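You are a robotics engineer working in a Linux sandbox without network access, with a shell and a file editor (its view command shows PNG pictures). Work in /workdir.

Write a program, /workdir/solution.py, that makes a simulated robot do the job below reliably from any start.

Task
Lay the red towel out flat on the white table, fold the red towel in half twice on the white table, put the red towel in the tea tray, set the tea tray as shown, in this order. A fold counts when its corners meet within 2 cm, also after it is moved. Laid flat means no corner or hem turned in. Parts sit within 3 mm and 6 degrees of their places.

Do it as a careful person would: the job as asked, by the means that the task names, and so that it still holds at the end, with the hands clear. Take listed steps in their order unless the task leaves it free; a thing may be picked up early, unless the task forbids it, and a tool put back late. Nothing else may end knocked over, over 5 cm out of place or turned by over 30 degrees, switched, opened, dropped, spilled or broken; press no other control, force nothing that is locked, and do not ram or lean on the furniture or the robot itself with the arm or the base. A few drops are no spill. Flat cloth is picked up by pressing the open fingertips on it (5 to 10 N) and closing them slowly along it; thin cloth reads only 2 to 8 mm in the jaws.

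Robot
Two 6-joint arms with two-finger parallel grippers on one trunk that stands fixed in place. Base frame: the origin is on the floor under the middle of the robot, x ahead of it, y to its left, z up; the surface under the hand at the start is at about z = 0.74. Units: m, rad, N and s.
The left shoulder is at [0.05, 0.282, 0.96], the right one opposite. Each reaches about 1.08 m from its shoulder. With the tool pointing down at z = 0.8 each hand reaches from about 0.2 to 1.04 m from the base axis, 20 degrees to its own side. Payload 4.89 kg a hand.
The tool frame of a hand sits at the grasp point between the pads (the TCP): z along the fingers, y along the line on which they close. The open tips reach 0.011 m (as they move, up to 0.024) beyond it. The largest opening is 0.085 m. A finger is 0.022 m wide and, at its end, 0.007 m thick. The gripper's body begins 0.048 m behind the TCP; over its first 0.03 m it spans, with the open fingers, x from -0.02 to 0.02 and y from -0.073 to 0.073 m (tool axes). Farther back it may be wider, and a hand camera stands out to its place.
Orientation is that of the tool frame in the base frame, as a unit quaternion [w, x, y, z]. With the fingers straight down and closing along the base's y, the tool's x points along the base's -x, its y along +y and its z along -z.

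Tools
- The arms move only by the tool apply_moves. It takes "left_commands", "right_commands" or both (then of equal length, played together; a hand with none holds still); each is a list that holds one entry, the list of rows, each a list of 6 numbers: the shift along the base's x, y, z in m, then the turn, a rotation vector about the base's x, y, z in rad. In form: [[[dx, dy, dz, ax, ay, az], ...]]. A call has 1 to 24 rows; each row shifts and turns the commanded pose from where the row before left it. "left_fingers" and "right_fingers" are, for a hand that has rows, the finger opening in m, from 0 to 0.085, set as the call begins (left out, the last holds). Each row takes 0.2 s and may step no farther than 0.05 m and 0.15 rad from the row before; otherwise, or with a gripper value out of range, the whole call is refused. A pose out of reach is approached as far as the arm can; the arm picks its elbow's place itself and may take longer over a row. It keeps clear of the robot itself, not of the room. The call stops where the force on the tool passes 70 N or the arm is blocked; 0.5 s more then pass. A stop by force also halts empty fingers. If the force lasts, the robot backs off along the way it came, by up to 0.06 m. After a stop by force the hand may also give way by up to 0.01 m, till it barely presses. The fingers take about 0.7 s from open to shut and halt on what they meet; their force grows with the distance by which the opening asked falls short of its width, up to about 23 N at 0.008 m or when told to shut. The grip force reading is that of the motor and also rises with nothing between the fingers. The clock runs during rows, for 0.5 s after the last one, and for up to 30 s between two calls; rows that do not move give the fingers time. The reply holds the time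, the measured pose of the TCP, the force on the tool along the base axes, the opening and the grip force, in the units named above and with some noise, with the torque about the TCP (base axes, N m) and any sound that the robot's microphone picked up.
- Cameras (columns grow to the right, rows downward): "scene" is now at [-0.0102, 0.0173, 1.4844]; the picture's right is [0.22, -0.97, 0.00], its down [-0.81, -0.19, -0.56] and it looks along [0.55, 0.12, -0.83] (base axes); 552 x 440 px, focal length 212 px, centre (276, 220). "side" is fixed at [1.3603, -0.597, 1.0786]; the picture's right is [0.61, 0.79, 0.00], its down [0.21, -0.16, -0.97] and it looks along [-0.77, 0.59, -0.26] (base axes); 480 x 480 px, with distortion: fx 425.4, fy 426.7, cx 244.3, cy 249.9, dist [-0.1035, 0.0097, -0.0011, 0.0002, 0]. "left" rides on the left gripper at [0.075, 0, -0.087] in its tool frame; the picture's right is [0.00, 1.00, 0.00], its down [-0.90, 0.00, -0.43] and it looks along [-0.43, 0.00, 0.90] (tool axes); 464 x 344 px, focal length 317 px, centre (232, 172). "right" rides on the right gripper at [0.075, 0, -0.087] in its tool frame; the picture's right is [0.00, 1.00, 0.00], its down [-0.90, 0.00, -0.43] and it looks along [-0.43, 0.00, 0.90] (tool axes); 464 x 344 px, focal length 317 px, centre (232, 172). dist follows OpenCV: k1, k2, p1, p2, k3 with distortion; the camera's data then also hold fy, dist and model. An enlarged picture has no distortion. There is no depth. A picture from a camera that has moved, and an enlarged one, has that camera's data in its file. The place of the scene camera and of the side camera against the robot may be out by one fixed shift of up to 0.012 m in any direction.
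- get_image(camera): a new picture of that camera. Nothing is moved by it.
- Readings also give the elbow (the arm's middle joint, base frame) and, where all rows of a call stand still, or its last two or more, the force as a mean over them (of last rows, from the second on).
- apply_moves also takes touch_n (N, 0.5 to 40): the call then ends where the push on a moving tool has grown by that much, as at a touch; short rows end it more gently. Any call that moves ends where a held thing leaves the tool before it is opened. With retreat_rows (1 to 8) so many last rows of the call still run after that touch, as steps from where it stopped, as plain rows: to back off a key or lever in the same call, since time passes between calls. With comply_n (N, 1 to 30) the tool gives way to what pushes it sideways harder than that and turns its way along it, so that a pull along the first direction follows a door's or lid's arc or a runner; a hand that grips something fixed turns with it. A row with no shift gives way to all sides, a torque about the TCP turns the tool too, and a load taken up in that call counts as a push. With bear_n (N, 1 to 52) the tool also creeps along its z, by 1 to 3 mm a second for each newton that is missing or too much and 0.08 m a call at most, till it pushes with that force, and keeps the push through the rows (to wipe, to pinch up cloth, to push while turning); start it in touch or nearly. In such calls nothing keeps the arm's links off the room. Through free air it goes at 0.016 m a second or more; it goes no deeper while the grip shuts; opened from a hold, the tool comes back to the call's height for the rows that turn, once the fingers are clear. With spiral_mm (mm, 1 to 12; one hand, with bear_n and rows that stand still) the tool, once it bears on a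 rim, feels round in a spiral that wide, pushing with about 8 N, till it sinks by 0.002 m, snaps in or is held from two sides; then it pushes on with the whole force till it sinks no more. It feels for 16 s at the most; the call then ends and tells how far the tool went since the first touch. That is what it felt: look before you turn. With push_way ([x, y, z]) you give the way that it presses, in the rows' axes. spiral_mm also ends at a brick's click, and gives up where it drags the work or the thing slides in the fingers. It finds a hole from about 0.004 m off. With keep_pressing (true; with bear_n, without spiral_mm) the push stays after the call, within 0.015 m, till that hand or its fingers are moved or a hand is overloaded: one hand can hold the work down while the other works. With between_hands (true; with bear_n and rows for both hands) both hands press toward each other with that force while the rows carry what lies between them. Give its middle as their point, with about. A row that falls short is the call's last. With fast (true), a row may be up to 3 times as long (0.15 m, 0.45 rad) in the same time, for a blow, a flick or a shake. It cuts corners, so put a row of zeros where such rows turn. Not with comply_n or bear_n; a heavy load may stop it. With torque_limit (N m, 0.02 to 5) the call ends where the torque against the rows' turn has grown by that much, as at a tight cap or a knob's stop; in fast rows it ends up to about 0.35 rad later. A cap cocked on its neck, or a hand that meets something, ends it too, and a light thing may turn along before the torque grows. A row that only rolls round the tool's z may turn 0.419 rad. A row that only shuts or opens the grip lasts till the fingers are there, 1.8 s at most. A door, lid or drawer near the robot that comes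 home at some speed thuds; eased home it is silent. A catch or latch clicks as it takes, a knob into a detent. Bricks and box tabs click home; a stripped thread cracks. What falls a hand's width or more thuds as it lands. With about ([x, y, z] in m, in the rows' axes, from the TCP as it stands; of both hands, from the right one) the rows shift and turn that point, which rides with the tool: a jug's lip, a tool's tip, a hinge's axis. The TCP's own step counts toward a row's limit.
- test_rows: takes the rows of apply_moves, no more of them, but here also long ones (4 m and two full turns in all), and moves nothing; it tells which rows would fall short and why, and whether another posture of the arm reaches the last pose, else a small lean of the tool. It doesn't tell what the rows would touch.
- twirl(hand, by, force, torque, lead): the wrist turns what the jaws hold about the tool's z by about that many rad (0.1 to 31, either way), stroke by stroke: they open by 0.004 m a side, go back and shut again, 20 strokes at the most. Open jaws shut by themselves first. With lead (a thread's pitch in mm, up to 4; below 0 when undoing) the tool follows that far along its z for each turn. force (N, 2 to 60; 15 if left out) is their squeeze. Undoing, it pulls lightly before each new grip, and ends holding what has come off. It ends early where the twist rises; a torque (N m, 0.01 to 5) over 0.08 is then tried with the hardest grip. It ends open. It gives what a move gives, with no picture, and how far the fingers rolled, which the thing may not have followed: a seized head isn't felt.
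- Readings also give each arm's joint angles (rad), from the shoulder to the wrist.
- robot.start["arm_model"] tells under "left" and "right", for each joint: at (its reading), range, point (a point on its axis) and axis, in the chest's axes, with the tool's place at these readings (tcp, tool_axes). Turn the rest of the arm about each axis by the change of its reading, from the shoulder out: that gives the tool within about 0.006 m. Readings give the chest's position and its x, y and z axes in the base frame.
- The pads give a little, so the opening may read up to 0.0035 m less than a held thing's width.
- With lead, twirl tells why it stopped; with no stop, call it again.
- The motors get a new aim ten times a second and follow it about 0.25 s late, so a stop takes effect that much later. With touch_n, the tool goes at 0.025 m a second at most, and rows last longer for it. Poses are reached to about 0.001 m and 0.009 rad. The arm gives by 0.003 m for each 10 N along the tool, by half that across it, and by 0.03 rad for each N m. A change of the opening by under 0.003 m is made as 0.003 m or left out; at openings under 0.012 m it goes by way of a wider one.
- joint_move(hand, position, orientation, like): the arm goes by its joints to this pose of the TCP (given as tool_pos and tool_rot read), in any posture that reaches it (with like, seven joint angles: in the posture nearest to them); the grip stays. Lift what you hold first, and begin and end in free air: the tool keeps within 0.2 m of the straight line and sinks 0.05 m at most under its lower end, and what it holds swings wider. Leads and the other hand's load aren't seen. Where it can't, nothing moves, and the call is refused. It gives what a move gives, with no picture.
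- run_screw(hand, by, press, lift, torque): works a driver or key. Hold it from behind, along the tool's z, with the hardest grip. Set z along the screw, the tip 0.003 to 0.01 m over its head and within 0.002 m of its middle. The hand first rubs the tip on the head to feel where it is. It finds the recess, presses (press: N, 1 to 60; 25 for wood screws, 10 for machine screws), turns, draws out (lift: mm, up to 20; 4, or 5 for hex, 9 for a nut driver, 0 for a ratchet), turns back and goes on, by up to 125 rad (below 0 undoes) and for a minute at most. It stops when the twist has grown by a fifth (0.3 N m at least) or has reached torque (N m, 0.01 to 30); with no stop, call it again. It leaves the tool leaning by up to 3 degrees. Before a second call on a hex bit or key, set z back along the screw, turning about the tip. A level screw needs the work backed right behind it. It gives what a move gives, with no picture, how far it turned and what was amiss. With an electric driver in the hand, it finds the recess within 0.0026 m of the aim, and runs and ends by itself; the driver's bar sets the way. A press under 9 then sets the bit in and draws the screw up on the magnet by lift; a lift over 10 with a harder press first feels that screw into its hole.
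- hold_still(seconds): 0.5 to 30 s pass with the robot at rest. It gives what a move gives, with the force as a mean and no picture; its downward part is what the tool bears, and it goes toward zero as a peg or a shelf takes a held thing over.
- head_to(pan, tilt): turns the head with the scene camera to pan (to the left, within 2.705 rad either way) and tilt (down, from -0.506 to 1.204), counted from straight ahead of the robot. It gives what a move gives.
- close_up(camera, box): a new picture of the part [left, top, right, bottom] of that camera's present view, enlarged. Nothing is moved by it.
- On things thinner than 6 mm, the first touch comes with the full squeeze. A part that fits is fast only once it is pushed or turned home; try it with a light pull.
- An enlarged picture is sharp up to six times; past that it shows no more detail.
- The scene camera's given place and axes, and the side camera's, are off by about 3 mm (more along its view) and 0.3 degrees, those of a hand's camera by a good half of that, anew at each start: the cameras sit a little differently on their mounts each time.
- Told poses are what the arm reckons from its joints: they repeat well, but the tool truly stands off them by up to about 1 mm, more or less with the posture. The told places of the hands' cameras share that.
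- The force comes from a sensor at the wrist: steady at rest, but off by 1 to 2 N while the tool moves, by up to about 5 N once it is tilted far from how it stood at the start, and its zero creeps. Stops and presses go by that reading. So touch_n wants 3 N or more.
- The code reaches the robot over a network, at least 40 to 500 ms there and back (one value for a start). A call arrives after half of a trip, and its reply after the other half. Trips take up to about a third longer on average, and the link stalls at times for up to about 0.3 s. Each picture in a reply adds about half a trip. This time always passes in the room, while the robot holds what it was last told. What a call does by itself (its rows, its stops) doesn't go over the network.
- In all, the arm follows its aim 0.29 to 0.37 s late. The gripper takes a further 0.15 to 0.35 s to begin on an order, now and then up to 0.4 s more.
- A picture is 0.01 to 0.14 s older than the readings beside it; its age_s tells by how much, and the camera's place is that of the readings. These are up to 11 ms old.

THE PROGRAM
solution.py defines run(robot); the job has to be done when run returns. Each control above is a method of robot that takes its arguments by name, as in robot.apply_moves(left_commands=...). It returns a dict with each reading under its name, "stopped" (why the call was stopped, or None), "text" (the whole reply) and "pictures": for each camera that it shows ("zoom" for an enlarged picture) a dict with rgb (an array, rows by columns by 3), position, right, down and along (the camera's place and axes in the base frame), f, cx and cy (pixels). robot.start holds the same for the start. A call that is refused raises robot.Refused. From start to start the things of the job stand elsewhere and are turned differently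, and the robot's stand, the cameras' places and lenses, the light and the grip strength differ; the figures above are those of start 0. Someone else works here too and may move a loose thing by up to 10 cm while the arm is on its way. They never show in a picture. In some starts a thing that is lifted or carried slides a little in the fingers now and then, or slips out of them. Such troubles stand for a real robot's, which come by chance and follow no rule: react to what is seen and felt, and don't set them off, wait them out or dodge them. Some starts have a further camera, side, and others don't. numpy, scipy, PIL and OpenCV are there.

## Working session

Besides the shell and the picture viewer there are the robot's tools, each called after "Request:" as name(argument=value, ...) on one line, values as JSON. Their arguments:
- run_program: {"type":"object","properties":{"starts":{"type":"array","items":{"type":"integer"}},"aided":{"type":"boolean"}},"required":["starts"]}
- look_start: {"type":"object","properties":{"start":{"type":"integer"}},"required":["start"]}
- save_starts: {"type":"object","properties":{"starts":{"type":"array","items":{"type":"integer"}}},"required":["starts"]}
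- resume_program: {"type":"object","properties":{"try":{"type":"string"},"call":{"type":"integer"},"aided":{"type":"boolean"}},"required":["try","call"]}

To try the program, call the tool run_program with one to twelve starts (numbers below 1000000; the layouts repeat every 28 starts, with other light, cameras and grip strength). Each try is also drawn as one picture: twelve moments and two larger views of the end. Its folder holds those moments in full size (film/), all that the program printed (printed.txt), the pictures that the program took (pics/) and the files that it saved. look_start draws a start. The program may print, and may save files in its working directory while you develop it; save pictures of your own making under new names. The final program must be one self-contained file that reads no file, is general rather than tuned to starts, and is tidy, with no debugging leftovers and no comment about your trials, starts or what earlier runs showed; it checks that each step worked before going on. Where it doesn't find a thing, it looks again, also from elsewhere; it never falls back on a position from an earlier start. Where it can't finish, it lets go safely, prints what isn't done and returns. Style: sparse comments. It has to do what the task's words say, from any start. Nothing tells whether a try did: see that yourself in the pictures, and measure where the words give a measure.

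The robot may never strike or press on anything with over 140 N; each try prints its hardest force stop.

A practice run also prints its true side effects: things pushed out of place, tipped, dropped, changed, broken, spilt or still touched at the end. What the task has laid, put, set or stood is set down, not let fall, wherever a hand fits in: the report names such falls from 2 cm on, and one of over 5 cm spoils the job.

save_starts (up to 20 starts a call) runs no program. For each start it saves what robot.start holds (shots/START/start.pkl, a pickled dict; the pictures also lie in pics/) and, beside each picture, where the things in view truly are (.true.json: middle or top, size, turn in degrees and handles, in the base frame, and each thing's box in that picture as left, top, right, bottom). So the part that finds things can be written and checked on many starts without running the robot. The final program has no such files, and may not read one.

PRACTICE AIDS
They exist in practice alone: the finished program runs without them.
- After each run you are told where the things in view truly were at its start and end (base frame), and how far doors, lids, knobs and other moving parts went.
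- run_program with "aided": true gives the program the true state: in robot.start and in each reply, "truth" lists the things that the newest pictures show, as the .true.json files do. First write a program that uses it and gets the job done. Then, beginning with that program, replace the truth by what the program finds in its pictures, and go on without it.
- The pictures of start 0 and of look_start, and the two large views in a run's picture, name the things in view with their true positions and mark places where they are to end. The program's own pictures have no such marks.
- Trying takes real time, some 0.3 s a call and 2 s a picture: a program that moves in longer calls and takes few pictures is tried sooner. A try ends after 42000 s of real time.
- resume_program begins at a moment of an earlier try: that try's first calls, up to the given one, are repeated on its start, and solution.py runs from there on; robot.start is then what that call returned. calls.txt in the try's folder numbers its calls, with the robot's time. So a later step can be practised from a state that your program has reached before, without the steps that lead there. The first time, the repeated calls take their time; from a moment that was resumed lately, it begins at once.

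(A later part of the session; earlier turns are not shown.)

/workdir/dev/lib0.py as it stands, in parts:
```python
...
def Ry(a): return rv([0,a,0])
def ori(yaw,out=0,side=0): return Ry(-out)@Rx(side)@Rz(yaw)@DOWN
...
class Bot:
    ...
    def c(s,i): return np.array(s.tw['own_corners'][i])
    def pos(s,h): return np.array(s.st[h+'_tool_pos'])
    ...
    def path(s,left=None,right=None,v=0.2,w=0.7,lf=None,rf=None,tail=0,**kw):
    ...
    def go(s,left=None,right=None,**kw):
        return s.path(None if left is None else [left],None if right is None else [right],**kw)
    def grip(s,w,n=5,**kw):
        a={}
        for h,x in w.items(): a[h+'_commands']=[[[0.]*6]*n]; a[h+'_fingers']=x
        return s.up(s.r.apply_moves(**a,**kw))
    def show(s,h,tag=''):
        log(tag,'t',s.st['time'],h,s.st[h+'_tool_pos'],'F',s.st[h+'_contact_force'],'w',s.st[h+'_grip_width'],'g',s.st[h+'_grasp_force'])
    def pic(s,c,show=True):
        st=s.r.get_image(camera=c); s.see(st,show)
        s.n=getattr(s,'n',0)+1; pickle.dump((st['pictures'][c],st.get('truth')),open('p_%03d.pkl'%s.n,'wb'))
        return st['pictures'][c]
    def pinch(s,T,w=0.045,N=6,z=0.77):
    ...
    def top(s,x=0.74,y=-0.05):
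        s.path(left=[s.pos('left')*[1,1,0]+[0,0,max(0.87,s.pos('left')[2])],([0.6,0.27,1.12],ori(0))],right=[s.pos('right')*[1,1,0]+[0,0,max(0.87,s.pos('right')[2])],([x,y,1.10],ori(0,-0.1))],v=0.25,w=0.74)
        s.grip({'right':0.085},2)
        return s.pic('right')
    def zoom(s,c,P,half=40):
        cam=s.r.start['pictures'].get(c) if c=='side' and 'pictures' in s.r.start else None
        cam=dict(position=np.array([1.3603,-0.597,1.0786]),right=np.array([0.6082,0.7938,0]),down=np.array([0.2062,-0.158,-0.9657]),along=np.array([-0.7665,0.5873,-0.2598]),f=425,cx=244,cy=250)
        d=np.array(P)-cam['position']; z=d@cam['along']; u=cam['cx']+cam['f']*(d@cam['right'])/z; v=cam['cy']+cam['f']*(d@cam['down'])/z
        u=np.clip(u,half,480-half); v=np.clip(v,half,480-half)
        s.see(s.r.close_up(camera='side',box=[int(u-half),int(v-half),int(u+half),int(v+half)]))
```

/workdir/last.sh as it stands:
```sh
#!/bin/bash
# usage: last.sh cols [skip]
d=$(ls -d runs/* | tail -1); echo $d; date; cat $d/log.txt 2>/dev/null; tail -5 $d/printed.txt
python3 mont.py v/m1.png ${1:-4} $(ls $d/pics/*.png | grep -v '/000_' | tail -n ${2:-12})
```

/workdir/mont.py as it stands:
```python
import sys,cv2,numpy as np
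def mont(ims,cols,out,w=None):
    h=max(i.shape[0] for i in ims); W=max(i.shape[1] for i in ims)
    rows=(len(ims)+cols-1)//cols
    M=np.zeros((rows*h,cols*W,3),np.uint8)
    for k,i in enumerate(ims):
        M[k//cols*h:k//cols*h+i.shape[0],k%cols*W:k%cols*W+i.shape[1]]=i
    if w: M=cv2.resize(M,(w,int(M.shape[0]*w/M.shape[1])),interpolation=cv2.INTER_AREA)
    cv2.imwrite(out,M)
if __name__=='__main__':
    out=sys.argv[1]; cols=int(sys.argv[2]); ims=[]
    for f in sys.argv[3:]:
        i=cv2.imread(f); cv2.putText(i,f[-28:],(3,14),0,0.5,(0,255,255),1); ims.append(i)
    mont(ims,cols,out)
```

View /workdir/v/m1.png

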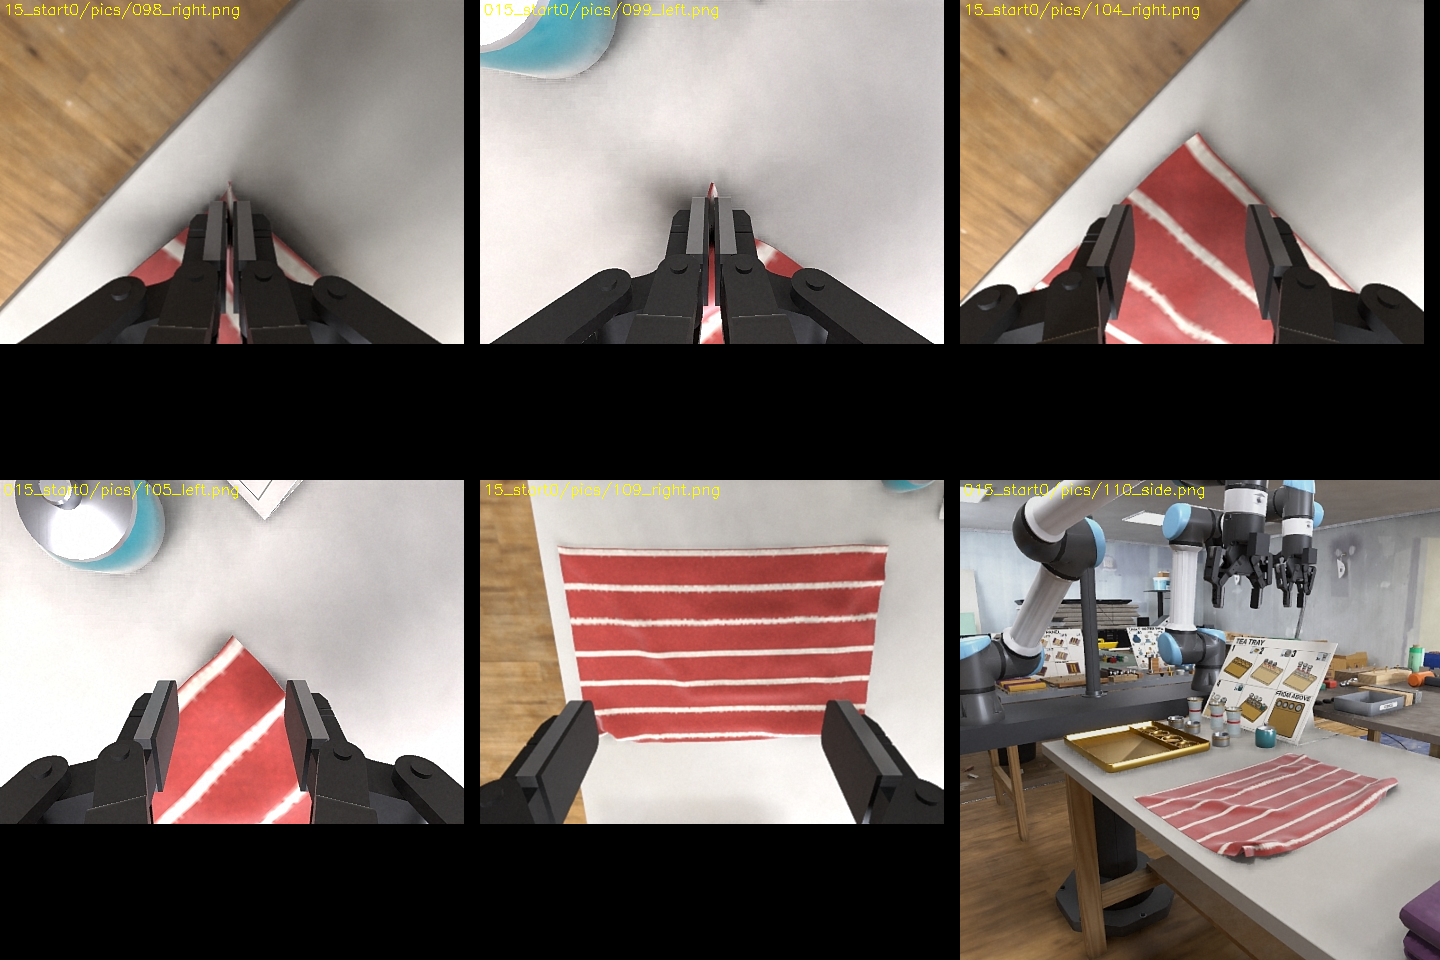

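```bash
cd /workdir && for i in 005 007 008 009 010 011 012; do echo "=== $i"; sed -n '/^def run/,$p' runs/${i}_start0/solution.py; cat runs/${i}_start0/log.txt | cut -c1-170; done 2>&1 | head -220
```

```text
=== 005
def run(robot):
    b=Bot(robot)
    print(type(robot.start.get('truth')))
    b.go(left=[0.6,0.35,1.15],right=([0.78,-0.1,0.95],DOWN))
    b.pic('right')
    b.go(right=([0.95,-0.05,0.95],DOWN))
    b.pic('right')
    R=Rz(0.3)@DOWN
    b.go(right=([0.785,-0.095,0.80],R),rf=0.05)
    b.pic('right');b.show('right')
    st=b.go(right=[0.785,-0.095,0.74],touch_n=4,v=0.05);b.show('right');print(st['text'])
    st=b.grip('right',0.05,3,bear_n=6);b.show('right');print(st['text'])
    st=b.grip('right',0.0,8,bear_n=6);b.show('right');print(st['text'])
    b.pic('right');b.pic('side')
    b.go(right=[0.80,-0.08,1.0]);b.show('right')
    b.pic('right');b.pic('side')
    b.go(right=[0.80,-0.05,1.3]);b.show('right')
    b.up(robot.hold_still(seconds=2));b.show('right')
    b.pic('right');b.pic('side');b.pic('scene')
cat: runs/005_start0/log.txt: No such file or directory
=== 007
def run(robot):
    b=Bot(robot)
    b.go(right=([0.86,0.06,1.27],ori(0.8,0.9,0.0)),left=([0.62,0.26,1.15],ori(-0.6)));b.show('right')
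    b.pic('side')
    b.path(right=[([0.86,0.06,1.22],ori(0.8,0.8)),([0.82,-0.08,1.04],ori(1.2,0.3)),([0.76,-0.27,0.93],ori(1.4))],v=0.15)
    b.go(left=([0.80,0.16,1.0],ori(-1.57,0.2)))
    b.pic('side');b.pic('left')
    c=b.c(1); u=b.pos('right')[:2]-c[:2]; u/=np.linalg.norm(u)
    b.pinch({'left':(c[:2]+0.025*u,ori(np.arctan2(u[1],u[0])))})
    b.pic('left')
    b.path(left=[[*b.pos('left')[:2],0.9],([0.88,0.15,1.05],ori(-1.57,0.5))],right=[[0.78,-0.27,1.0],([0.88,-0.27,1.05],ori(1.57,0.5))])
    b.pic('side')
    for k in range(4):
        b.go(right=b.pos('right')+[0,-0.015,0],tail=2); b.show('right');b.show('left')
        if abs(b.st['right_contact_force'][1])>3.5: break
    b.pic('side');b.pic('scene')
[  18]  t 21.3 right [0.86, 0.0604, 1.27] F [0.6, -1.9, 1.3] w 0.0024 g 22.6
[  20]    towel [[0.869, 0.108, 0.888], [0.993, 0.042, 0.796], [0.876, 0.042, 1.002], [0.874, 0.05, 1.249]] 1.279 0.13 {}
[  52]    towel [[0.847, 0.027, 0.743], [0.974, 0.023, 0.745], [0.778, -0.141, 0.741], [0.759, -0.283, 0.907]] 0.921 0.34 {}
[  53]    towel [[0.847, 0.027, 0.743], [0.974, 0.023, 0.745], [0.778, -0.141, 0.741], [0.759, -0.283, 0.907]] 0.921 0.34 {}
[  62]   OFF left [-0.049  0.047  0.109]
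[  67] bear t 32.5 left [0.9106, 0.0499, 0.875] F [0.0, 0.1, 0.0] w 0.0452 g 0.1
[  77] shut t 34.7 left [0.9116, 0.0501, 0.867] F [0.2, 0.2, 0.0] w 0.0 g 17.7
[  78]    towel [[0.847, 0.027, 0.743], [0.974, 0.023, 0.745], [0.778, -0.141, 0.741], [0.759, -0.283, 0.907]] 0.921 0.34 {}
[  84]   OFF left [ 0.03  -0.1   -0.159]
[  84]   OFF right [-0.101  0.    -0.05 ]
[  85]    towel [[0.809, -0.021, 0.741], [0.94, 0.045, 0.741], [0.788, -0.221, 0.744], [0.777, -0.283, 0.977]] 0.99 0.33 {}
[  91]  t 37.9 right [0.7795, -0.2849, 0.9998] F [0.2, 0.5, 0.5] w 0.0024 g 23.5
[  91]  t 37.9 left [0.9099, 0.0503, 0.8911] F [0.4, 0.3, -0.4] w 0.0 g 17.6
[  96]  t 39.3 right [0.7796, -0.3005, 0.9999] F [0.4, -0.4, -0.2] w 0.0024 g 23.3
[  96]  t 39.3 left [0.9098, 0.0507, 0.891] F [0.2, 0.2, -0.5] w 0.0 g 18.7
[ 100]  t 40.7 right [0.7795, -0.3146, 0.9997] F [0.4, 0.0, 0.0] w 0.0024 g 22.6
[ 100]  t 40.7 left [0.9099, 0.0508, 0.891] F [0.0, 0.3, 0.0] w 0.0 g 18.1
[ 106]  t 42.1 right [0.7799, -0.3298, 0.9996] F [0.2, 0.6, -0.1] w 0.0024 g 22.5
[ 106]  t 42.1 left [0.9099, 0.0508, 0.891] F [-0.1, 0.5, -0.2] w 0.0 g 18.0
[ 108]    towel [[0.787, -0.067, 0.741], [0.901, 0.025, 0.741], [0.802, -0.27, 0.743], [0.778, -0.343, 0.977]] 0.99 0.35 {}
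[ 109]    towel [[0.787, -0.067, 0.741], [0.901, 0.025, 0.741], [0.802, -0.27, 0.743], [0.778, -0.343, 0.977]] 0.99 0.35 {}
=== 008
def run(robot):
    b=Bot(robot)
    b.go(right=([0.80,0.10,1.27],ori(0.8,0.9,0.0)),left=([0.55,0.27,1.15],ori(-0.6)));b.show('right')
    b.path(right=[([0.80,0.10,1.22],ori(0.8,0.8)),([0.76,-0.05,1.06],ori(1.2,0.4)),([0.70,-0.28,0.97],ori(1.4))],v=0.15)
    b.go(left=([0.78,0.10,1.0],ori(-1.57,0.2)))
    b.pic('side');b.pic('left')
    c=b.c(1); u=b.pos('right')[:2]-c[:2]; u/=np.linalg.norm(u)
    p=c[:2]+0.025*u
    b.pinch({'left':(p,lean('left',p,np.arctan2(u[1],u[0])))})
    b.pic('left')
    b.path(left=[[*b.pos('left')[:2]-[0.02,0],0.86],([0.88,0.15,1.04],ori(-1.57,0.45))],right=[([0.78,-0.27,1.0],ori(1.57,0.2)),([0.88,-0.27,1.04],ori(1.57,0.45))])
    b.pic('side')
    for k in range(4):
        b.go(right=b.pos('right')+[0,-0.015,0],tail=2); b.show('right');b.show('left')
        if abs(b.st['right_contact_force'][1])>3.5: break
    b.pic('side');b.pic('scene')
[  17]  t 21.3 right [0.7998, 0.1001, 1.2692] F [0.9, -1.7, 1.2] w 0.0024 g 22.6
[  50]    towel [[0.78, 0.02, 0.741], [0.854, 0.035, 0.741], [0.709, -0.187, 0.741], [0.698, -0.293, 0.947]] 0.961 0.3 {}
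[  51]    towel [[0.78, 0.02, 0.741], [0.854, 0.035, 0.741], [0.709, -0.187, 0.741], [0.698, -0.293, 0.947]] 0.961 0.3 {}
[  51] lean left 0.0
[  69] bear t 32.7 left [0.8426, 0.0123, 0.766] F [0.1, -0.3, 1.9] w 0.0452 g 0.1
[ 110] shut t 39.1 left [0.8431, 0.0121, 0.7681] F [-0.6, 0.8, 6.1] w 0.0032 g 7.9
[ 112]    towel [[0.781, 0.021, 0.741], [0.851, 0.037, 0.741], [0.709, -0.187, 0.741], [0.698, -0.293, 0.948]] 0.961 0.28 {}
[ 127]    towel [[0.903, 0.022, 0.741], [0.888, 0.216, 0.931], [0.885, -0.101, 0.803], [0.89, -0.283, 1.02]] 1.032 0.18 {}
[ 134]  t 43.7 right [0.8807, -0.2847, 1.0402] F [-0.2, 0.2, 0.7] w 0.0024 g 22.9
[ 134]  t 43.7 left [0.8799, 0.1503, 1.0365] F [-0.9, -0.8, -0.3] w 0.0024 g 5.8
[ 140]  t 45.1 right [0.8808, -0.2997, 1.0399] F [0.0, 1.0, 1.3] w 0.0024 g 22.2
[ 140]  t 45.1 left [0.8799, 0.1501, 1.0365] F [-1.1, -1.1, -0.5] w 0.0024 g 6.6
[ 147]  t 46.5 right [0.8805, -0.3151, 1.0396] F [0.0, 1.9, 1.2] w 0.0024 g 23.1
[ 147]  t 46.5 left [0.8797, 0.1495, 1.0366] F [-1.0, -2.1, 0.0] w 0.002 g 6.2
[ 153]  t 47.9 right [0.8808, -0.3288, 1.04] F [0.2, 4.1, 0.7] w 0.0024 g 22.4
[ 153]  t 47.9 left [0.8795, 0.1489, 1.0365] F [-1.0, -4.4, -0.1] w 0.002 g 5.8
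[ 155]    towel [[0.896, -0.019, 0.769], [0.891, 0.197, 0.921], [0.91, -0.126, 0.834], [0.891, -0.342, 1.02]] 1.036 0.14 {}
[ 156]    towel [[0.898, -0.019, 0.769], [0.892, 0.197, 0.921], [0.89, -0.126, 0.834], [0.891, -0.342, 1.02]] 1.036 0.14 {}
=== 009
def run(robot):
    b=Bot(robot)
    b.show('left')
    st=b.grip({'left':0.045},5,bear_n=6); b.show('left')
    st=b.grip({'left':0.0},4,bear_n=6); b.show('left'); log([l for l in st['text'].split('\n') if not l.startswith(('left','right','chest','head'))])
    b.pic('left')
    b.go(left=b.pos('left')+[0,0,0.03]); b.show('left'); b.pic('left')
    b.go(left=b.pos('left')+[0,0,0.06]); b.show('left'); b.pic('left');robot.close_up(camera='side',box=[220,230,380,390])
    b.grip({'left':0.0},4); b.show('left')
    b.path(left=[([0.88,0.15,1.04],ori(-1.57,0.45))],right=[([0.88,-0.27,1.04],ori(1.57,0.45))]); b.show('left')
    b.pic('side');b.pic('left')
[  66]  t 32.7 left [0.8427, 0.0122, 0.766] F [0.1, -0.3, 1.9] w 0.0452 g 0.2
[  74]  t 34.5 left [0.8429, 0.012, 0.7651] F [-0.2, 0.1, 5.7] w 0.0456 g 0.3
[  90]  t 37.3 left [0.8434, 0.0121, 0.7678] F [-1.1, 1.0, 6.8] w 0.0024 g 22.2
[  90] ['time: 37.3']
[  92]    towel [[0.782, 0.018, 0.741], [0.851, 0.037, 0.741], [0.709, -0.187, 0.741], [0.698, -0.293, 0.948]] 0.961 0.27 {}
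[  99]  t 38.6 left [0.8427, 0.0119, 0.7938] F [0.1, -0.3, 0.2] w 0.0024 g 23.2
[ 100]    towel [[0.775, 0.016, 0.741], [0.841, 0.035, 0.741], [0.709, -0.187, 0.741], [0.698, -0.293, 0.948]] 0.961 0.28 {}
[ 108]  t 40.1 left [0.8429, 0.0122, 0.8544] F [-0.2, -0.1, -0.3] w 0.0024 g 22.8
[ 109]    towel [[0.773, 0.014, 0.747], [0.819, -0.003, 0.768], [0.709, -0.187, 0.741], [0.698, -0.293, 0.948]] 0.961 0.27 {}
[ 119]  t 42.2 left [0.843, 0.0121, 0.8544] F [-0.3, 0.1, -0.3] w 0.0024 g 23.0
[ 129]  t 44.4 left [0.8799, 0.1502, 1.0402] F [-0.6, -0.4, -0.1] w 0.002 g 23.2
[ 131]    towel [[0.88, 0.04, 0.748], [0.896, 0.198, 0.927], [0.878, -0.094, 0.809], [0.89, -0.283, 1.02]] 1.032 0.17 {}
[ 133]    towel [[0.904, 0.037, 0.746], [0.899, 0.191, 0.925], [0.88, -0.093, 0.809], [0.89, -0.283, 1.02]] 1.032 0.18 {}
=== 010
def run(robot):
    b=Bot(robot)
    b.path(left=[([0.90,0.13,1.06],ori(-1.57,0.45)),([0.82,0.13,1.0],ori(-1.57,0.3)),([0.69,0.13,0.86],ori(-1.57,0.0))],right=[([0.90,-0.32,1.06],ori(1.57,0.45)),([0.82,-0.32,1.0],ori(1.57,0.3)),([0.69,-0.32,0.86],ori(1.57,0.))],v=0.12)
    b.pic('side')
    b.go(left=[0.72,0.10,0.80]); b.grip({'left':0.04},3)
    b.path(left=[[0.72,0.10,0.9],([0.74,0.0,1.05],ori(-2.6,0.0))])
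    b.pic('side');b.pic('left')
    c=b.c(0); u=np.array([-1,-0.15]); u/=np.linalg.norm(u)
    p=c[:2]+0.025*u
    R=lean('left',p,np.arctan2(u[1],u[0])%(2*np.pi)-2*np.pi+0.3)
    b.pinch({'left':(p,R)})
    b.pic('left')
    b.path(left=[[*b.pos('left')[:2]-[0.02,0],0.9],([0.86,0.08,1.08],ori(-1.2,0.45))],right=[([0.75,-0.29,0.95],ori(1.4,0.2)),([0.86,-0.25,1.08],ori(1.2,0.45))])
    b.pic('side')
    for k in range(6):
        b.go(left=b.pos('left')+[0,0.012,0],tail=2); b.show('right');b.show('left')
        if abs(b.st['right_contact_force'][1]-b.st['left_contact_force'][1])>4: break
    b.pic('side');b.pic('scene')
[  96]    towel [[0.85, -0.015, 0.741], [0.686, 0.173, 0.741], [0.782, -0.124, 0.744], [0.691, -0.332, 0.837]] 0.855 0.36 {}
[ 124]    towel [[0.856, -0.017, 0.741], [0.643, 0.128, 0.741], [0.791, -0.137, 0.743], [0.69, -0.333, 0.837]] 0.85 0.43 {}
[ 125]    towel [[0.856, -0.017, 0.741], [0.643, 0.128, 0.741], [0.791, -0.137, 0.743], [0.691, -0.333, 0.837]] 0.85 0.43 {}
[ 125] lean left 0.0
[ 141] bear t 60.3 left [0.8323, -0.0203, 0.7635] F [-1.4, 0.6, 6.6] w 0.0456 g 1.2
[ 171] shut t 66.7 left [0.8323, -0.0206, 0.766] F [-1.9, 0.8, 6.8] w 0.0032 g 3.7
[ 172]    towel [[0.876, 0.0, 0.748], [0.659, 0.135, 0.741], [0.793, -0.136, 0.742], [0.69, -0.333, 0.837]] 0.85 0.42 {}
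[ 193]    towel [[0.86, 0.13, 1.056], [0.898, 0.102, 0.819], [0.91, -0.271, 0.797], [0.867, -0.263, 1.057]] 1.073 0.21 {}
[ 200]  t 72.6 right [0.8605, -0.2507, 1.0794] F [0.0, -1.2, 0.9] w 0.0024 g 22.5
[ 200]  t 72.6 left [0.8593, 0.0925, 1.0767] F [-0.7, 0.2, 0.1] w 0.0032 g 3.1
[ 207]  t 74.0 right [0.8605, -0.2507, 1.0794] F [0.0, -1.4, 1.2] w 0.0024 g 22.7
[ 207]  t 74.0 left [0.8598, 0.1045, 1.0763] F [-0.8, 0.2, -0.1] w 0.0032 g 3.0
[ 213]  t 75.5 right [0.8605, -0.2505, 1.0794] F [0.0, -0.9, 0.9] w 0.0024 g 22.8
[ 213]  t 75.5 left [0.8592, 0.116, 1.0769] F [-0.4, 0.6, 0.2] w 0.0032 g 2.9
[ 219]  t 76.9 right [0.8605, -0.2506, 1.0794] F [-0.4, -0.6, 0.8] w 0.0024 g 22.8
[ 219]  t 76.9 left [0.8595, 0.1288, 1.0762] F [-0.3, -0.3, -0.2] w 0.0032 g 3.1
[ 226]  t 78.3 right [0.8605, -0.2503, 1.0794] F [0.1, -0.2, 1.0] w 0.0024 g 22.6
[ 226]  t 78.3 left [0.8595, 0.1406, 1.0762] F [-0.2, -0.8, 0.3] w 0.0032 g 3.5
[ 231]  t 79.7 right [0.8603, -0.2491, 1.0792] F [-0.2, 2.9, 0.5] w 0.0024 g 22.6
[ 231]  t 79.7 left [0.859, 0.152, 1.0759] F [-0.8, -3.0, 0.3] w 0.0032 g 3.3
[ 233]    towel [[0.848, 0.182, 1.042], [0.898, 0.164, 0.828], [0.893, -0.237, 0.793], [0.867, -0.262, 1.057]] 1.072 0.12 {}
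[ 234]    towel [[0.848, 0.182, 1.042], [0.898, 0.164, 0.828], [0.888, -0.238, 0.792], [0.867, -0.262, 1.057]] 1.072 0.12 {}
=== 011
def run(robot):
    b=Bot(robot)
    yl,yr=0.155,-0.240
    P=[(1.02,1.07,0.75),(0.96,1.02,0.6),(0.86,0.91,0.35),(0.76,0.81,0.1),(0.70,0.77,0.0)]
    b.path(left=[([x,yl,z],ori(-0.8,t,0.0)) for x,z,t in P[:1]],right=[([x,yr,z],ori(0.8,t)) for x,z,t in P[:1]],v=0.12,lf=0.0)
    b.show('left');b.pic('side')
    b.path(left=[([x,yl,z],ori(-0.8,t,0.25)) for x,z,t in P[1:]],right=[([x,yr,z],ori(0.8,t)) for x,z,t in P[1:]],v=0.12)
    b.pic('side');b.show('left');b.show('right')
    b.grip({'left':0.045,'right':0.045},4)
    b.pic('side')
    b.path(left=[b.pos('left')+[0,0,0.1],([0.6,0.25,1.15],ori(0))],right=[b.pos('right')+[0,0,0.1],([0.76,-0.05,1.14],ori(0,-0.2))],rf=0.085)
    b.pic('side');b.pic('right');b.pic('scene')
[ 161]  t 82.4 left [1.0201, 0.1546, 1.0713] F [-1.5, -2.7, 0.2] w 0.0036 g 3.8
[ 163]    towel [[1.016, 0.173, 1.026], [1.065, 0.18, 0.83], [1.075, -0.23, 0.793], [1.029, -0.251, 1.048]] 1.074 0.12 {}
[ 190]    towel [[0.692, 0.167, 0.742], [0.895, 0.21, 0.746], [0.96, -0.235, 0.747], [0.692, -0.25, 0.747]] 0.769 0.73 {}
[ 190]  t 87.7 left [0.7004, 0.1552, 0.7715] F [1.0, -4.1, 3.0] w 0.004 g 5.0
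[ 190]  t 87.7 right [0.7003, -0.2398, 0.7702] F [0.5, 5.0, 0.1] w 0.0024 g 22.6
[ 203]    towel [[0.691, 0.17, 0.741], [0.893, 0.21, 0.746], [0.959, -0.235, 0.747], [0.69, -0.244, 0.754]] 0.769 0.77 {}
[ 203] FAR right [ 0.76 -0.05  1.14] 0.8464947643524808
[ 208]   OFF right [-0.006 -0.02  -0.027] 0.8464947643524808
[ 208]    towel [[0.691, 0.17, 0.741], [0.893, 0.21, 0.746], [0.959, -0.235, 0.747], [0.687, -0.245, 0.748]] 0.769 0.77 {}
[ 209]    towel [[0.691, 0.17, 0.741], [0.893, 0.21, 0.746], [0.959, -0.235, 0.747], [0.687, -0.245, 0.748]] 0.769 0.77 {}
[ 209]    towel [[0.691, 0.17, 0.741], [0.893, 0.21, 0.746], [0.959, -0.235, 0.747], [0.687, -0.245, 0.748]] 0.769 0.77 {}
=== 012
def run(robot):
    b=Bot(robot)
    yl,yr=0.150,-0.240
    P=[(0.68,1.08,0.1),(0.72,1.02,0.1),(0.82,0.91,0.2),(0.92,0.82,0.35),(0.98,0.785,0.45)]
    b.path(left=[([x,yl,z],ori(-1.2,t,0.15)) for x,z,t in P],right=[([x,yr,z],ori(1.2,t)) for x,z,t in P],v=0.12,lf=0.0)
    b.pic('side');b.show('left');b.show('right')
    b.grip({'left':0.045,'right':0.045},4)
    b.top(); b.pic('side')
[  32]    towel [[0.97, 0.186, 0.754], [0.815, 0.197, 0.741], [0.737, -0.241, 0.741], [0.986, -0.253, 0.763]] 0.781 0.75 {}
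[  32]  t 87.4 left [0.9813, 0.1503, 0.786] F [-1.4, 0.8, 0.1] w 0.0032 g 2.9
[  32]  t 87.4 right [0.9796, -0.2403, 0.7855] F [0.3, 0.3, 0.7] w 0.0024 g 22.6
[  47]    towel [[0.985, 0.183, 0.744], [0.815, 0.197, 0.741], [0.737, -0.241, 0.741], [1.038, -0.239, 0.75]] 0.769 0.82 {}
[  48]    towel [[0.985, 0.183, 0.744], [0.815, 0.197, 0.741], [0.737, -0.241, 0.741], [1.038, -0.239, 0.75]] 0.769 0.82 {}
```

```bash
cd /workdir && ls runs/005_start0/pics runs/008_start0/pics runs/009_start0/pics runs/010_start0/pics runs/012_start0/pics | grep -v json | tr '\n' ' '
```

```text
runs/005_start0/pics: 000_left.png 000_right.png 000_scene.png 000_side.png 002_right.png 004_right.png 007_right.png 012_right.png 013_side.png 015_right.png 016_side.png 020_right.png 021_side.png 022_scene.png  runs/008_start0/pics: 024_side.png 025_left.png 031_left.png 033_side.png 039_side.png 040_scene.png  runs/009_start0/pics: 033_left.png 035_left.png 037_left.png 038_zoom.png 042_side.png 043_left.png  runs/010_start0/pics: 045_left.png 047_side.png 053_side.png 054_left.png 059_left.png 061_side.png 070_side.png 071_scene.png  runs/012_start0/pics: 074_scene.png 078_side.png 083_right.png 084_side.png 
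```

```bash
cd /workdir && python3 mont.py v/m1.png 4 runs/005_start0/pics/{002_right,004_right,007_right,021_side}.png runs/008_start0/pics/{024_side,025_left,039_side}.png runs/010_start0/pics/{047_side,053_side,054_left,070_side}.png runs/012_start0/pics/083_right.png
```

```text
(no output)
```

View /workdir/v/m1.png

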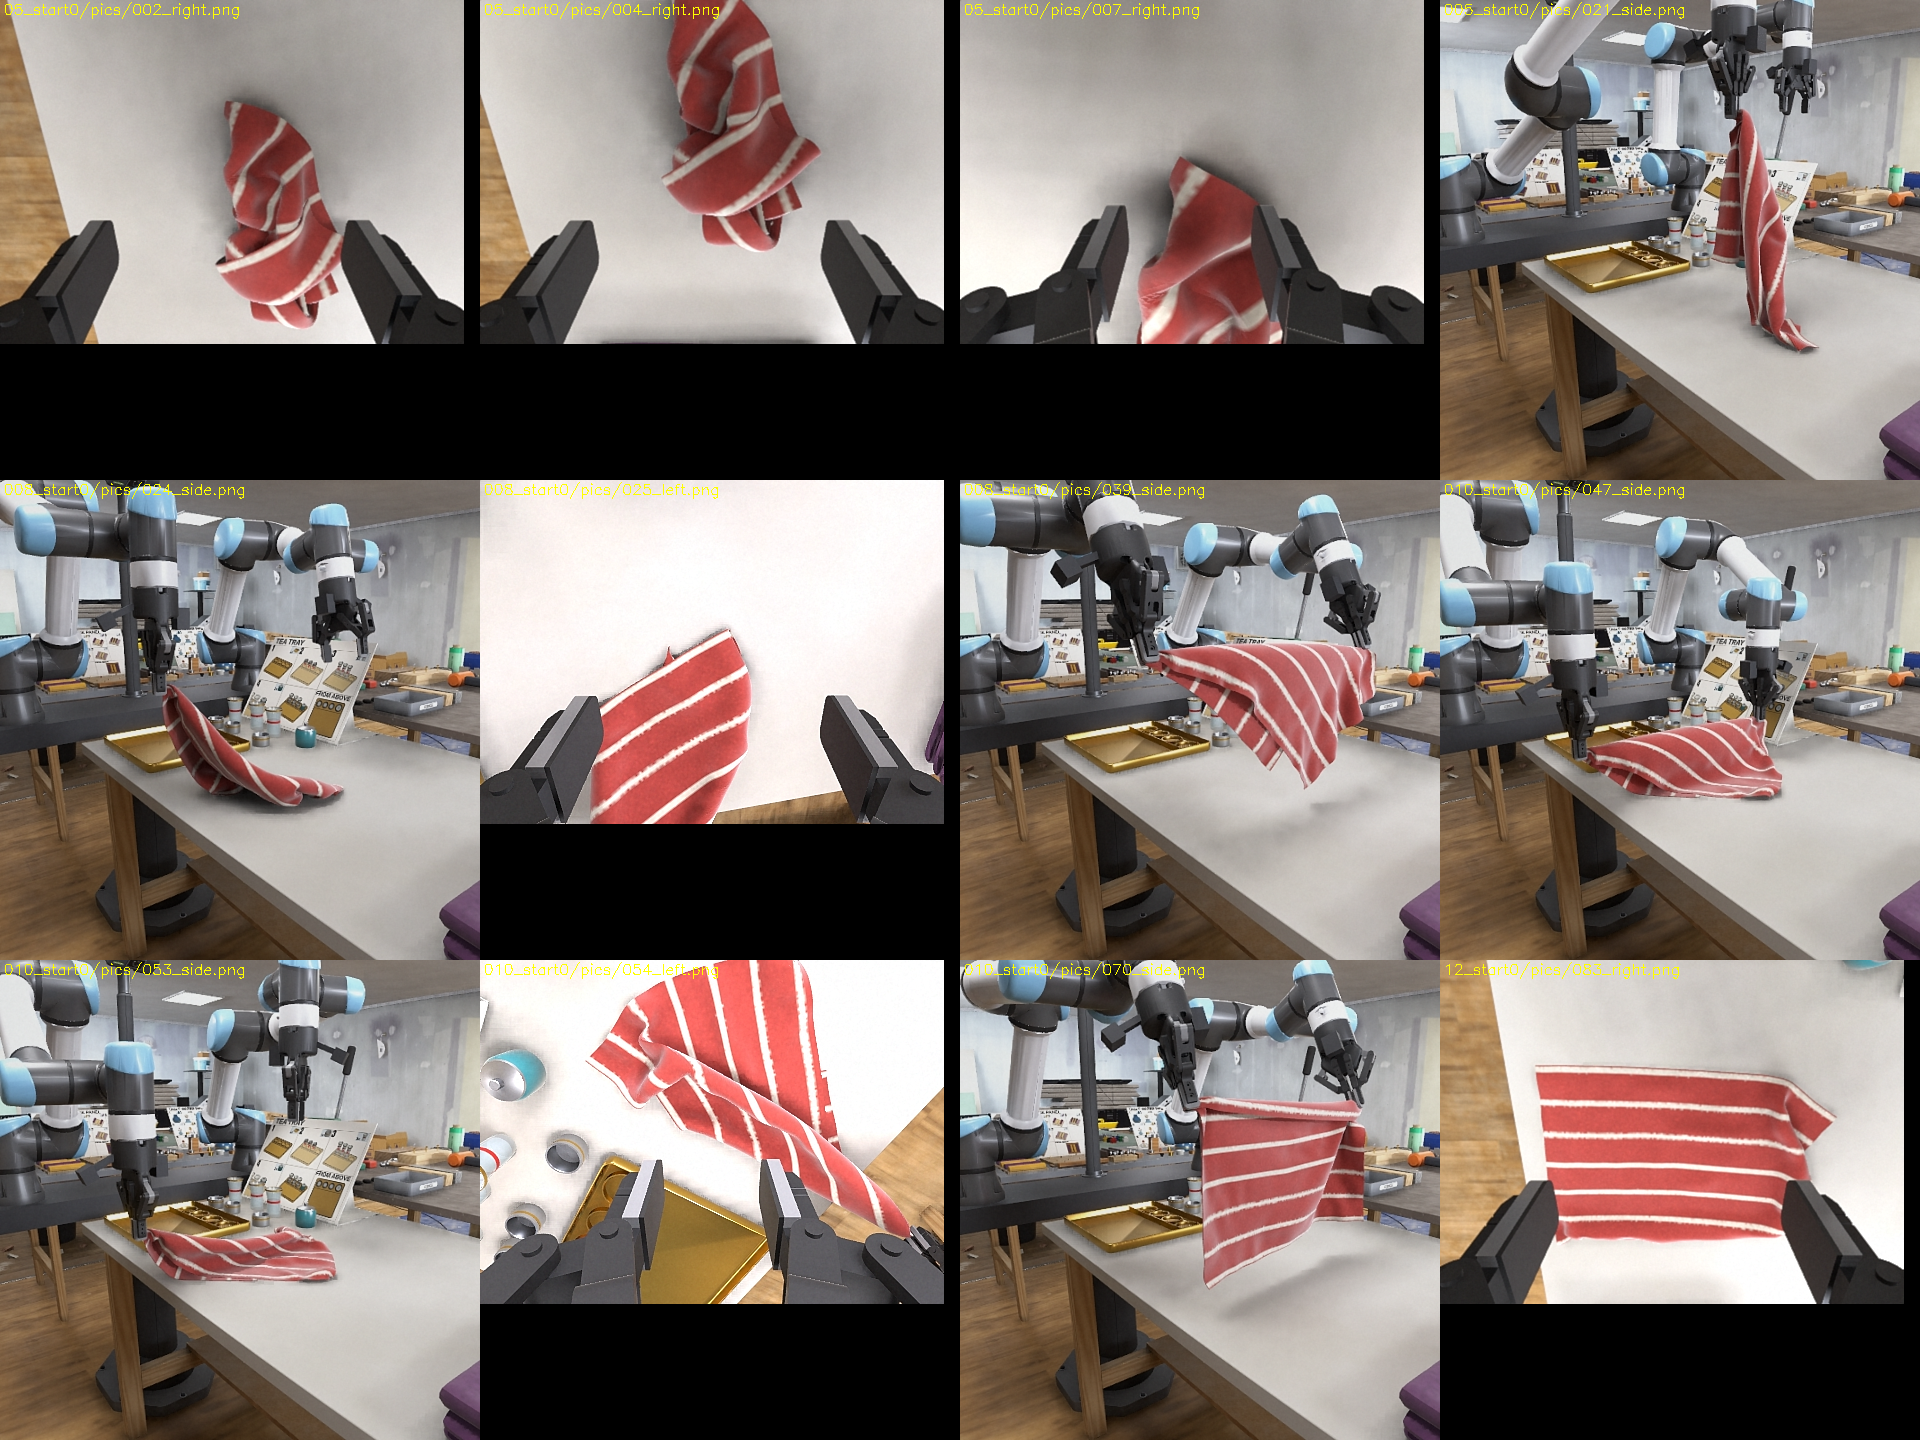

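```bash
cd /workdir && cat > dev/e6.py <<'E'
def run(robot):
    b=Bot(robot); b.pic('right')
    c2=b.c(2)[:2]; c1=b.c(1)[:2]
    b.go(right=([0.70,-0.24,0.86],ori(0.785)),left=([0.70,0.17,0.9],ori(-0.785,0,0.2)),rf=0.035,lf=0.035,v=0.25)
    RL=ori(-0.8)@Ry(0.25)
    b.pinch({'right':(c2+[0.016,0.016],ori(0.785)),'left':(c1+[0.016,-0.016],RL)},w=0.035,N=6)
    yl,yr=0.172,-0.240
    P=[(0.72,0.80,0.0,0.1),(0.80,0.87,0.1,0.4),(0.87,0.87,0.2,0.7),(0.94,0.81,0.2,1.0),(0.966,0.775,0.2,1.0)]
    b.path(left=[([x,yl,z],ori(-0.8,t,0.0)@Ry(0.25*(1-k))) for x,z,t,k in P],right=[([x,yr,z],ori(0.785+1.57*k,t*0.5)) for x,z,t,k in P],v=0.12)
    b.show('left');b.show('right');b.pic('right');b.pic('left');b.zoom('side',[0.95,-0.22,0.76]);b.zoom('side',[0.95,0.17,0.76],30)
def rest(b):
    b.grip({'left':0.0,'right':0.0},4,bear_n=4);b.show('left');b.show('right')
    b.grip({'left':0.045,'right':0.045},5,bear_n=4);b.show('left');b.show('right')
    b.go(left=b.pos('left')+[-0.02,0,0.06],right=b.pos('right')+[-0.02,0,0.06])
    b.pic('right');b.pic('left')
    b.zoom('side',[0.95,-0.22,0.76]);b.zoom('side',[0.95,0.17,0.76],30)
    b.top(0.72)
E
sed -i 's/^def rest(b):$//' dev/e6.py; cat dev/lib0.py dev/e6.py > solution.py; python3 -c "import ast;ast.parse(open('solution.py').read())"
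```

```text
(no output)
```

Request:
resume_program(try="015_start0", call=83, aided=true)

```text
start 0: the program ran to its end; ended at 163 s after 21 calls; force stops 0; side effects: none; picture: runs/016_start0/film.png
truly, at the start (base frame, m): red towel middle [0.93, -0.049, 0.768], its own corners [[0.955, -0.044, 0.741], [1.036, -0.049, 0.741], [0.87, -0.022, 0.755], [0.772, -0.105, 0.743]], 17% lying open; white table top [0.87, 0.085, 0.74], turned 0.0 degrees; tea tray top [0.395, -0.138, 0.744], turned 0.0 degrees; glass holder middle [0.287, 0.107, 0.755], turned 26.0 degrees; gold-rimmed tea glass middle [0.281, 0.184, 0.78], turned -85.0 degrees; glass holder middle [0.367, 0.111, 0.755], turned -7.0 degrees; gold-rimmed tea glass middle [0.378, 0.196, 0.78], turned -30.0 degrees; glass holder middle [0.515, 0.098, 0.755], turned 3.0 degrees; gold-rimmed tea glass middle [0.469, 0.184, 0.78], turned 67.0 degrees; sugar shaker middle [0.591, 0.19, 0.772], turned -4.0 degrees; tea tray leaflet middle [0.44, 0.344, 0.873], turned 0.0 degrees; tea tray middle [0.395, -0.095, 0.752], turned 0.0 degrees; upholstery button middle [0.52, 0.5, 0.806], turned 90.0 degrees; button press lever middle [0.375, 0.582, 1.125], turned to -0.0 degrees (shut 0.0, open 80.0); upholstery button middle [0.52, 0.545, 0.806], turned 90.0 degrees; button press ram middle [0.36, 0.55, 0.896], slid to 0.0 (shut 0.0, open 0.042)
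truly, at the end (base frame, m): red towel middle [0.872, -0.059, 0.746], its own corners [[0.945, 0.193, 0.741], [0.67, 0.054, 0.741], [0.968, -0.27, 0.757], [0.989, -0.256, 0.741]], 66% lying open; white table top [0.87, 0.085, 0.74], turned 0.0 degrees; tea tray top [0.395, -0.138, 0.744], turned 0.0 degrees; glass holder middle [0.287, 0.107, 0.755], turned 26.0 degrees; gold-rimmed tea glass middle [0.281, 0.184, 0.78], turned -85.0 degrees; glass holder middle [0.367, 0.111, 0.755], turned -7.0 degrees; gold-rimmed tea glass middle [0.378, 0.196, 0.78], turned -30.0 degrees; glass holder middle [0.515, 0.098, 0.755], turned 3.0 degrees; gold-rimmed tea glass middle [0.469, 0.184, 0.78], turned 67.0 degrees; sugar shaker middle [0.591, 0.19, 0.772], turned -4.0 degrees; tea tray leaflet middle [0.44, 0.344, 0.873], turned 0.0 degrees; button press lever middle [0.375, 0.582, 1.125], turned to -0.0 degrees (shut 0.0, open 80.0); upholstery button middle [0.52, 0.5, 0.806], turned 90.0 degrees; upholstery button middle [0.52, 0.545, 0.806], turned 90.0 degrees; button press ram middle [0.36, 0.55, 0.896], slid to 0.0 (shut 0.0, open 0.042); fixings tray middle [0.66, 0.57, 0.82], turned 90.0 degrees
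truly, parts that move: button press lever turns from 0 (shut) to 80 (open) degrees: -0 at the start, -0 to -0 on the way, -0 at the end; button press ram slides from 0 (shut) to 42 (open) mm: 0 at the start, 0 to 0 on the way, 0 at the end
```

```bash
cd /workdir && ./last.sh 4 9
```

```text
runs/016_start0
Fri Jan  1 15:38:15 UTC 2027
[  94]    towel [[0.955, 0.192, 0.741], [0.682, 0.19, 0.741], [0.682, -0.257, 0.745], [0.981, -0.242, 0.756]] 0.765 0.94 {}
[ 103] bear t 136.1 right [0.6985, -0.2409, 0.7645] F [-1.7, -0.6, 6.5] w 0.0348 g 0.4
[ 103] bear t 136.1 left [0.6968, 0.1749, 0.7665] F [-0.5, -1.3, 6.2] w 0.0352 g 1.0
[ 130] shut t 142.5 right [0.699, -0.2401, 0.7657] F [0.1, 0.8, 6.1] w 0.0036 g 2.3
[ 130] shut t 142.5 left [0.6973, 0.1743, 0.7674] F [-0.5, -1.9, 6.0] w 0.0 g 14.0
[ 136] again t 143.7 right [0.699, -0.2401, 0.7657] F [0.0, 1.0, 6.0] w 0.0036 g 2.3
[ 136] again t 143.7 left [0.6973, 0.1743, 0.7674] F [-0.6, -1.7, 6.1] w 0.0 g 14.0
[ 155]  t 148.1 left [0.9649, 0.1728, 0.7721] F [-0.6, 0.3, 0.0] w 0.0 g 13.9
[ 155]  t 148.1 right [0.9649, -0.2403, 0.7725] F [-0.8, -0.6, 1.1] w 0.0024 g 22.1
[ 156]    towel [[0.945, 0.199, 0.741], [0.67, 0.055, 0.741], [0.981, -0.256, 0.76], [0.996, -0.25, 0.741]] 0.772 0.66 {}
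[ 157]    towel [[0.945, 0.199, 0.741], [0.67, 0.055, 0.741], [0.98, -0.256, 0.76], [0.996, -0.249, 0.741]] 0.772 0.66 {}
[ 159]    towel [[0.945, 0.199, 0.741], [0.67, 0.055, 0.741], [0.981, -0.256, 0.76], [0.996, -0.249, 0.741]] 0.772 0.66 {}
[ 160]    towel [[0.945, 0.199, 0.741], [0.67, 0.055, 0.741], [0.981, -0.256, 0.76], [0.996, -0.249, 0.741]] 0.772 0.66 {}
[ 167]  t 150.8 left [0.9659, 0.1729, 0.7668] F [-0.4, 0.0, -0.2] w 0.0 g 13.6
[ 167]  t 150.8 right [0.9656, -0.2408, 0.769] F [0.1, -0.5, 1.6] w 0.0024 g 23.7
[ 178]  t 153.4 left [0.9672, 0.1728, 0.7644] F [-0.4, 0.7, 3.1] w 0.0468 g 0.3
[ 178]  t 153.4 right [0.9654, -0.2408, 0.7665] F [-0.2, -0.3, 4.3] w 0.0452 g 0.1
[ 182]    towel [[0.945, 0.193, 0.741], [0.67, 0.054, 0.741], [0.968, -0.27, 0.757], [0.989, -0.256, 0.741]] 0.77 0.66 {}
[ 183]    towel [[0.945, 0.193, 0.741], [0.67, 0.054, 0.741], [0.968, -0.27, 0.757], [0.989, -0.256, 0.741]] 0.77 0.66 {}
[ 183]    towel [[0.945, 0.193, 0.741], [0.67, 0.054, 0.741], [0.968, -0.27, 0.757], [0.989, -0.256, 0.741]] 0.77 0.66 {}
[ 184]    towel [[0.945, 0.193, 0.741], [0.67, 0.054, 0.741], [0.968, -0.27, 0.757], [0.989, -0.256, 0.741]] 0.77 0.66 {}
[ 189]    towel [[0.945, 0.193, 0.741], [0.67, 0.054, 0.741], [0.968, -0.27, 0.757], [0.989, -0.256, 0.741]] 0.77 0.66 {}
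```

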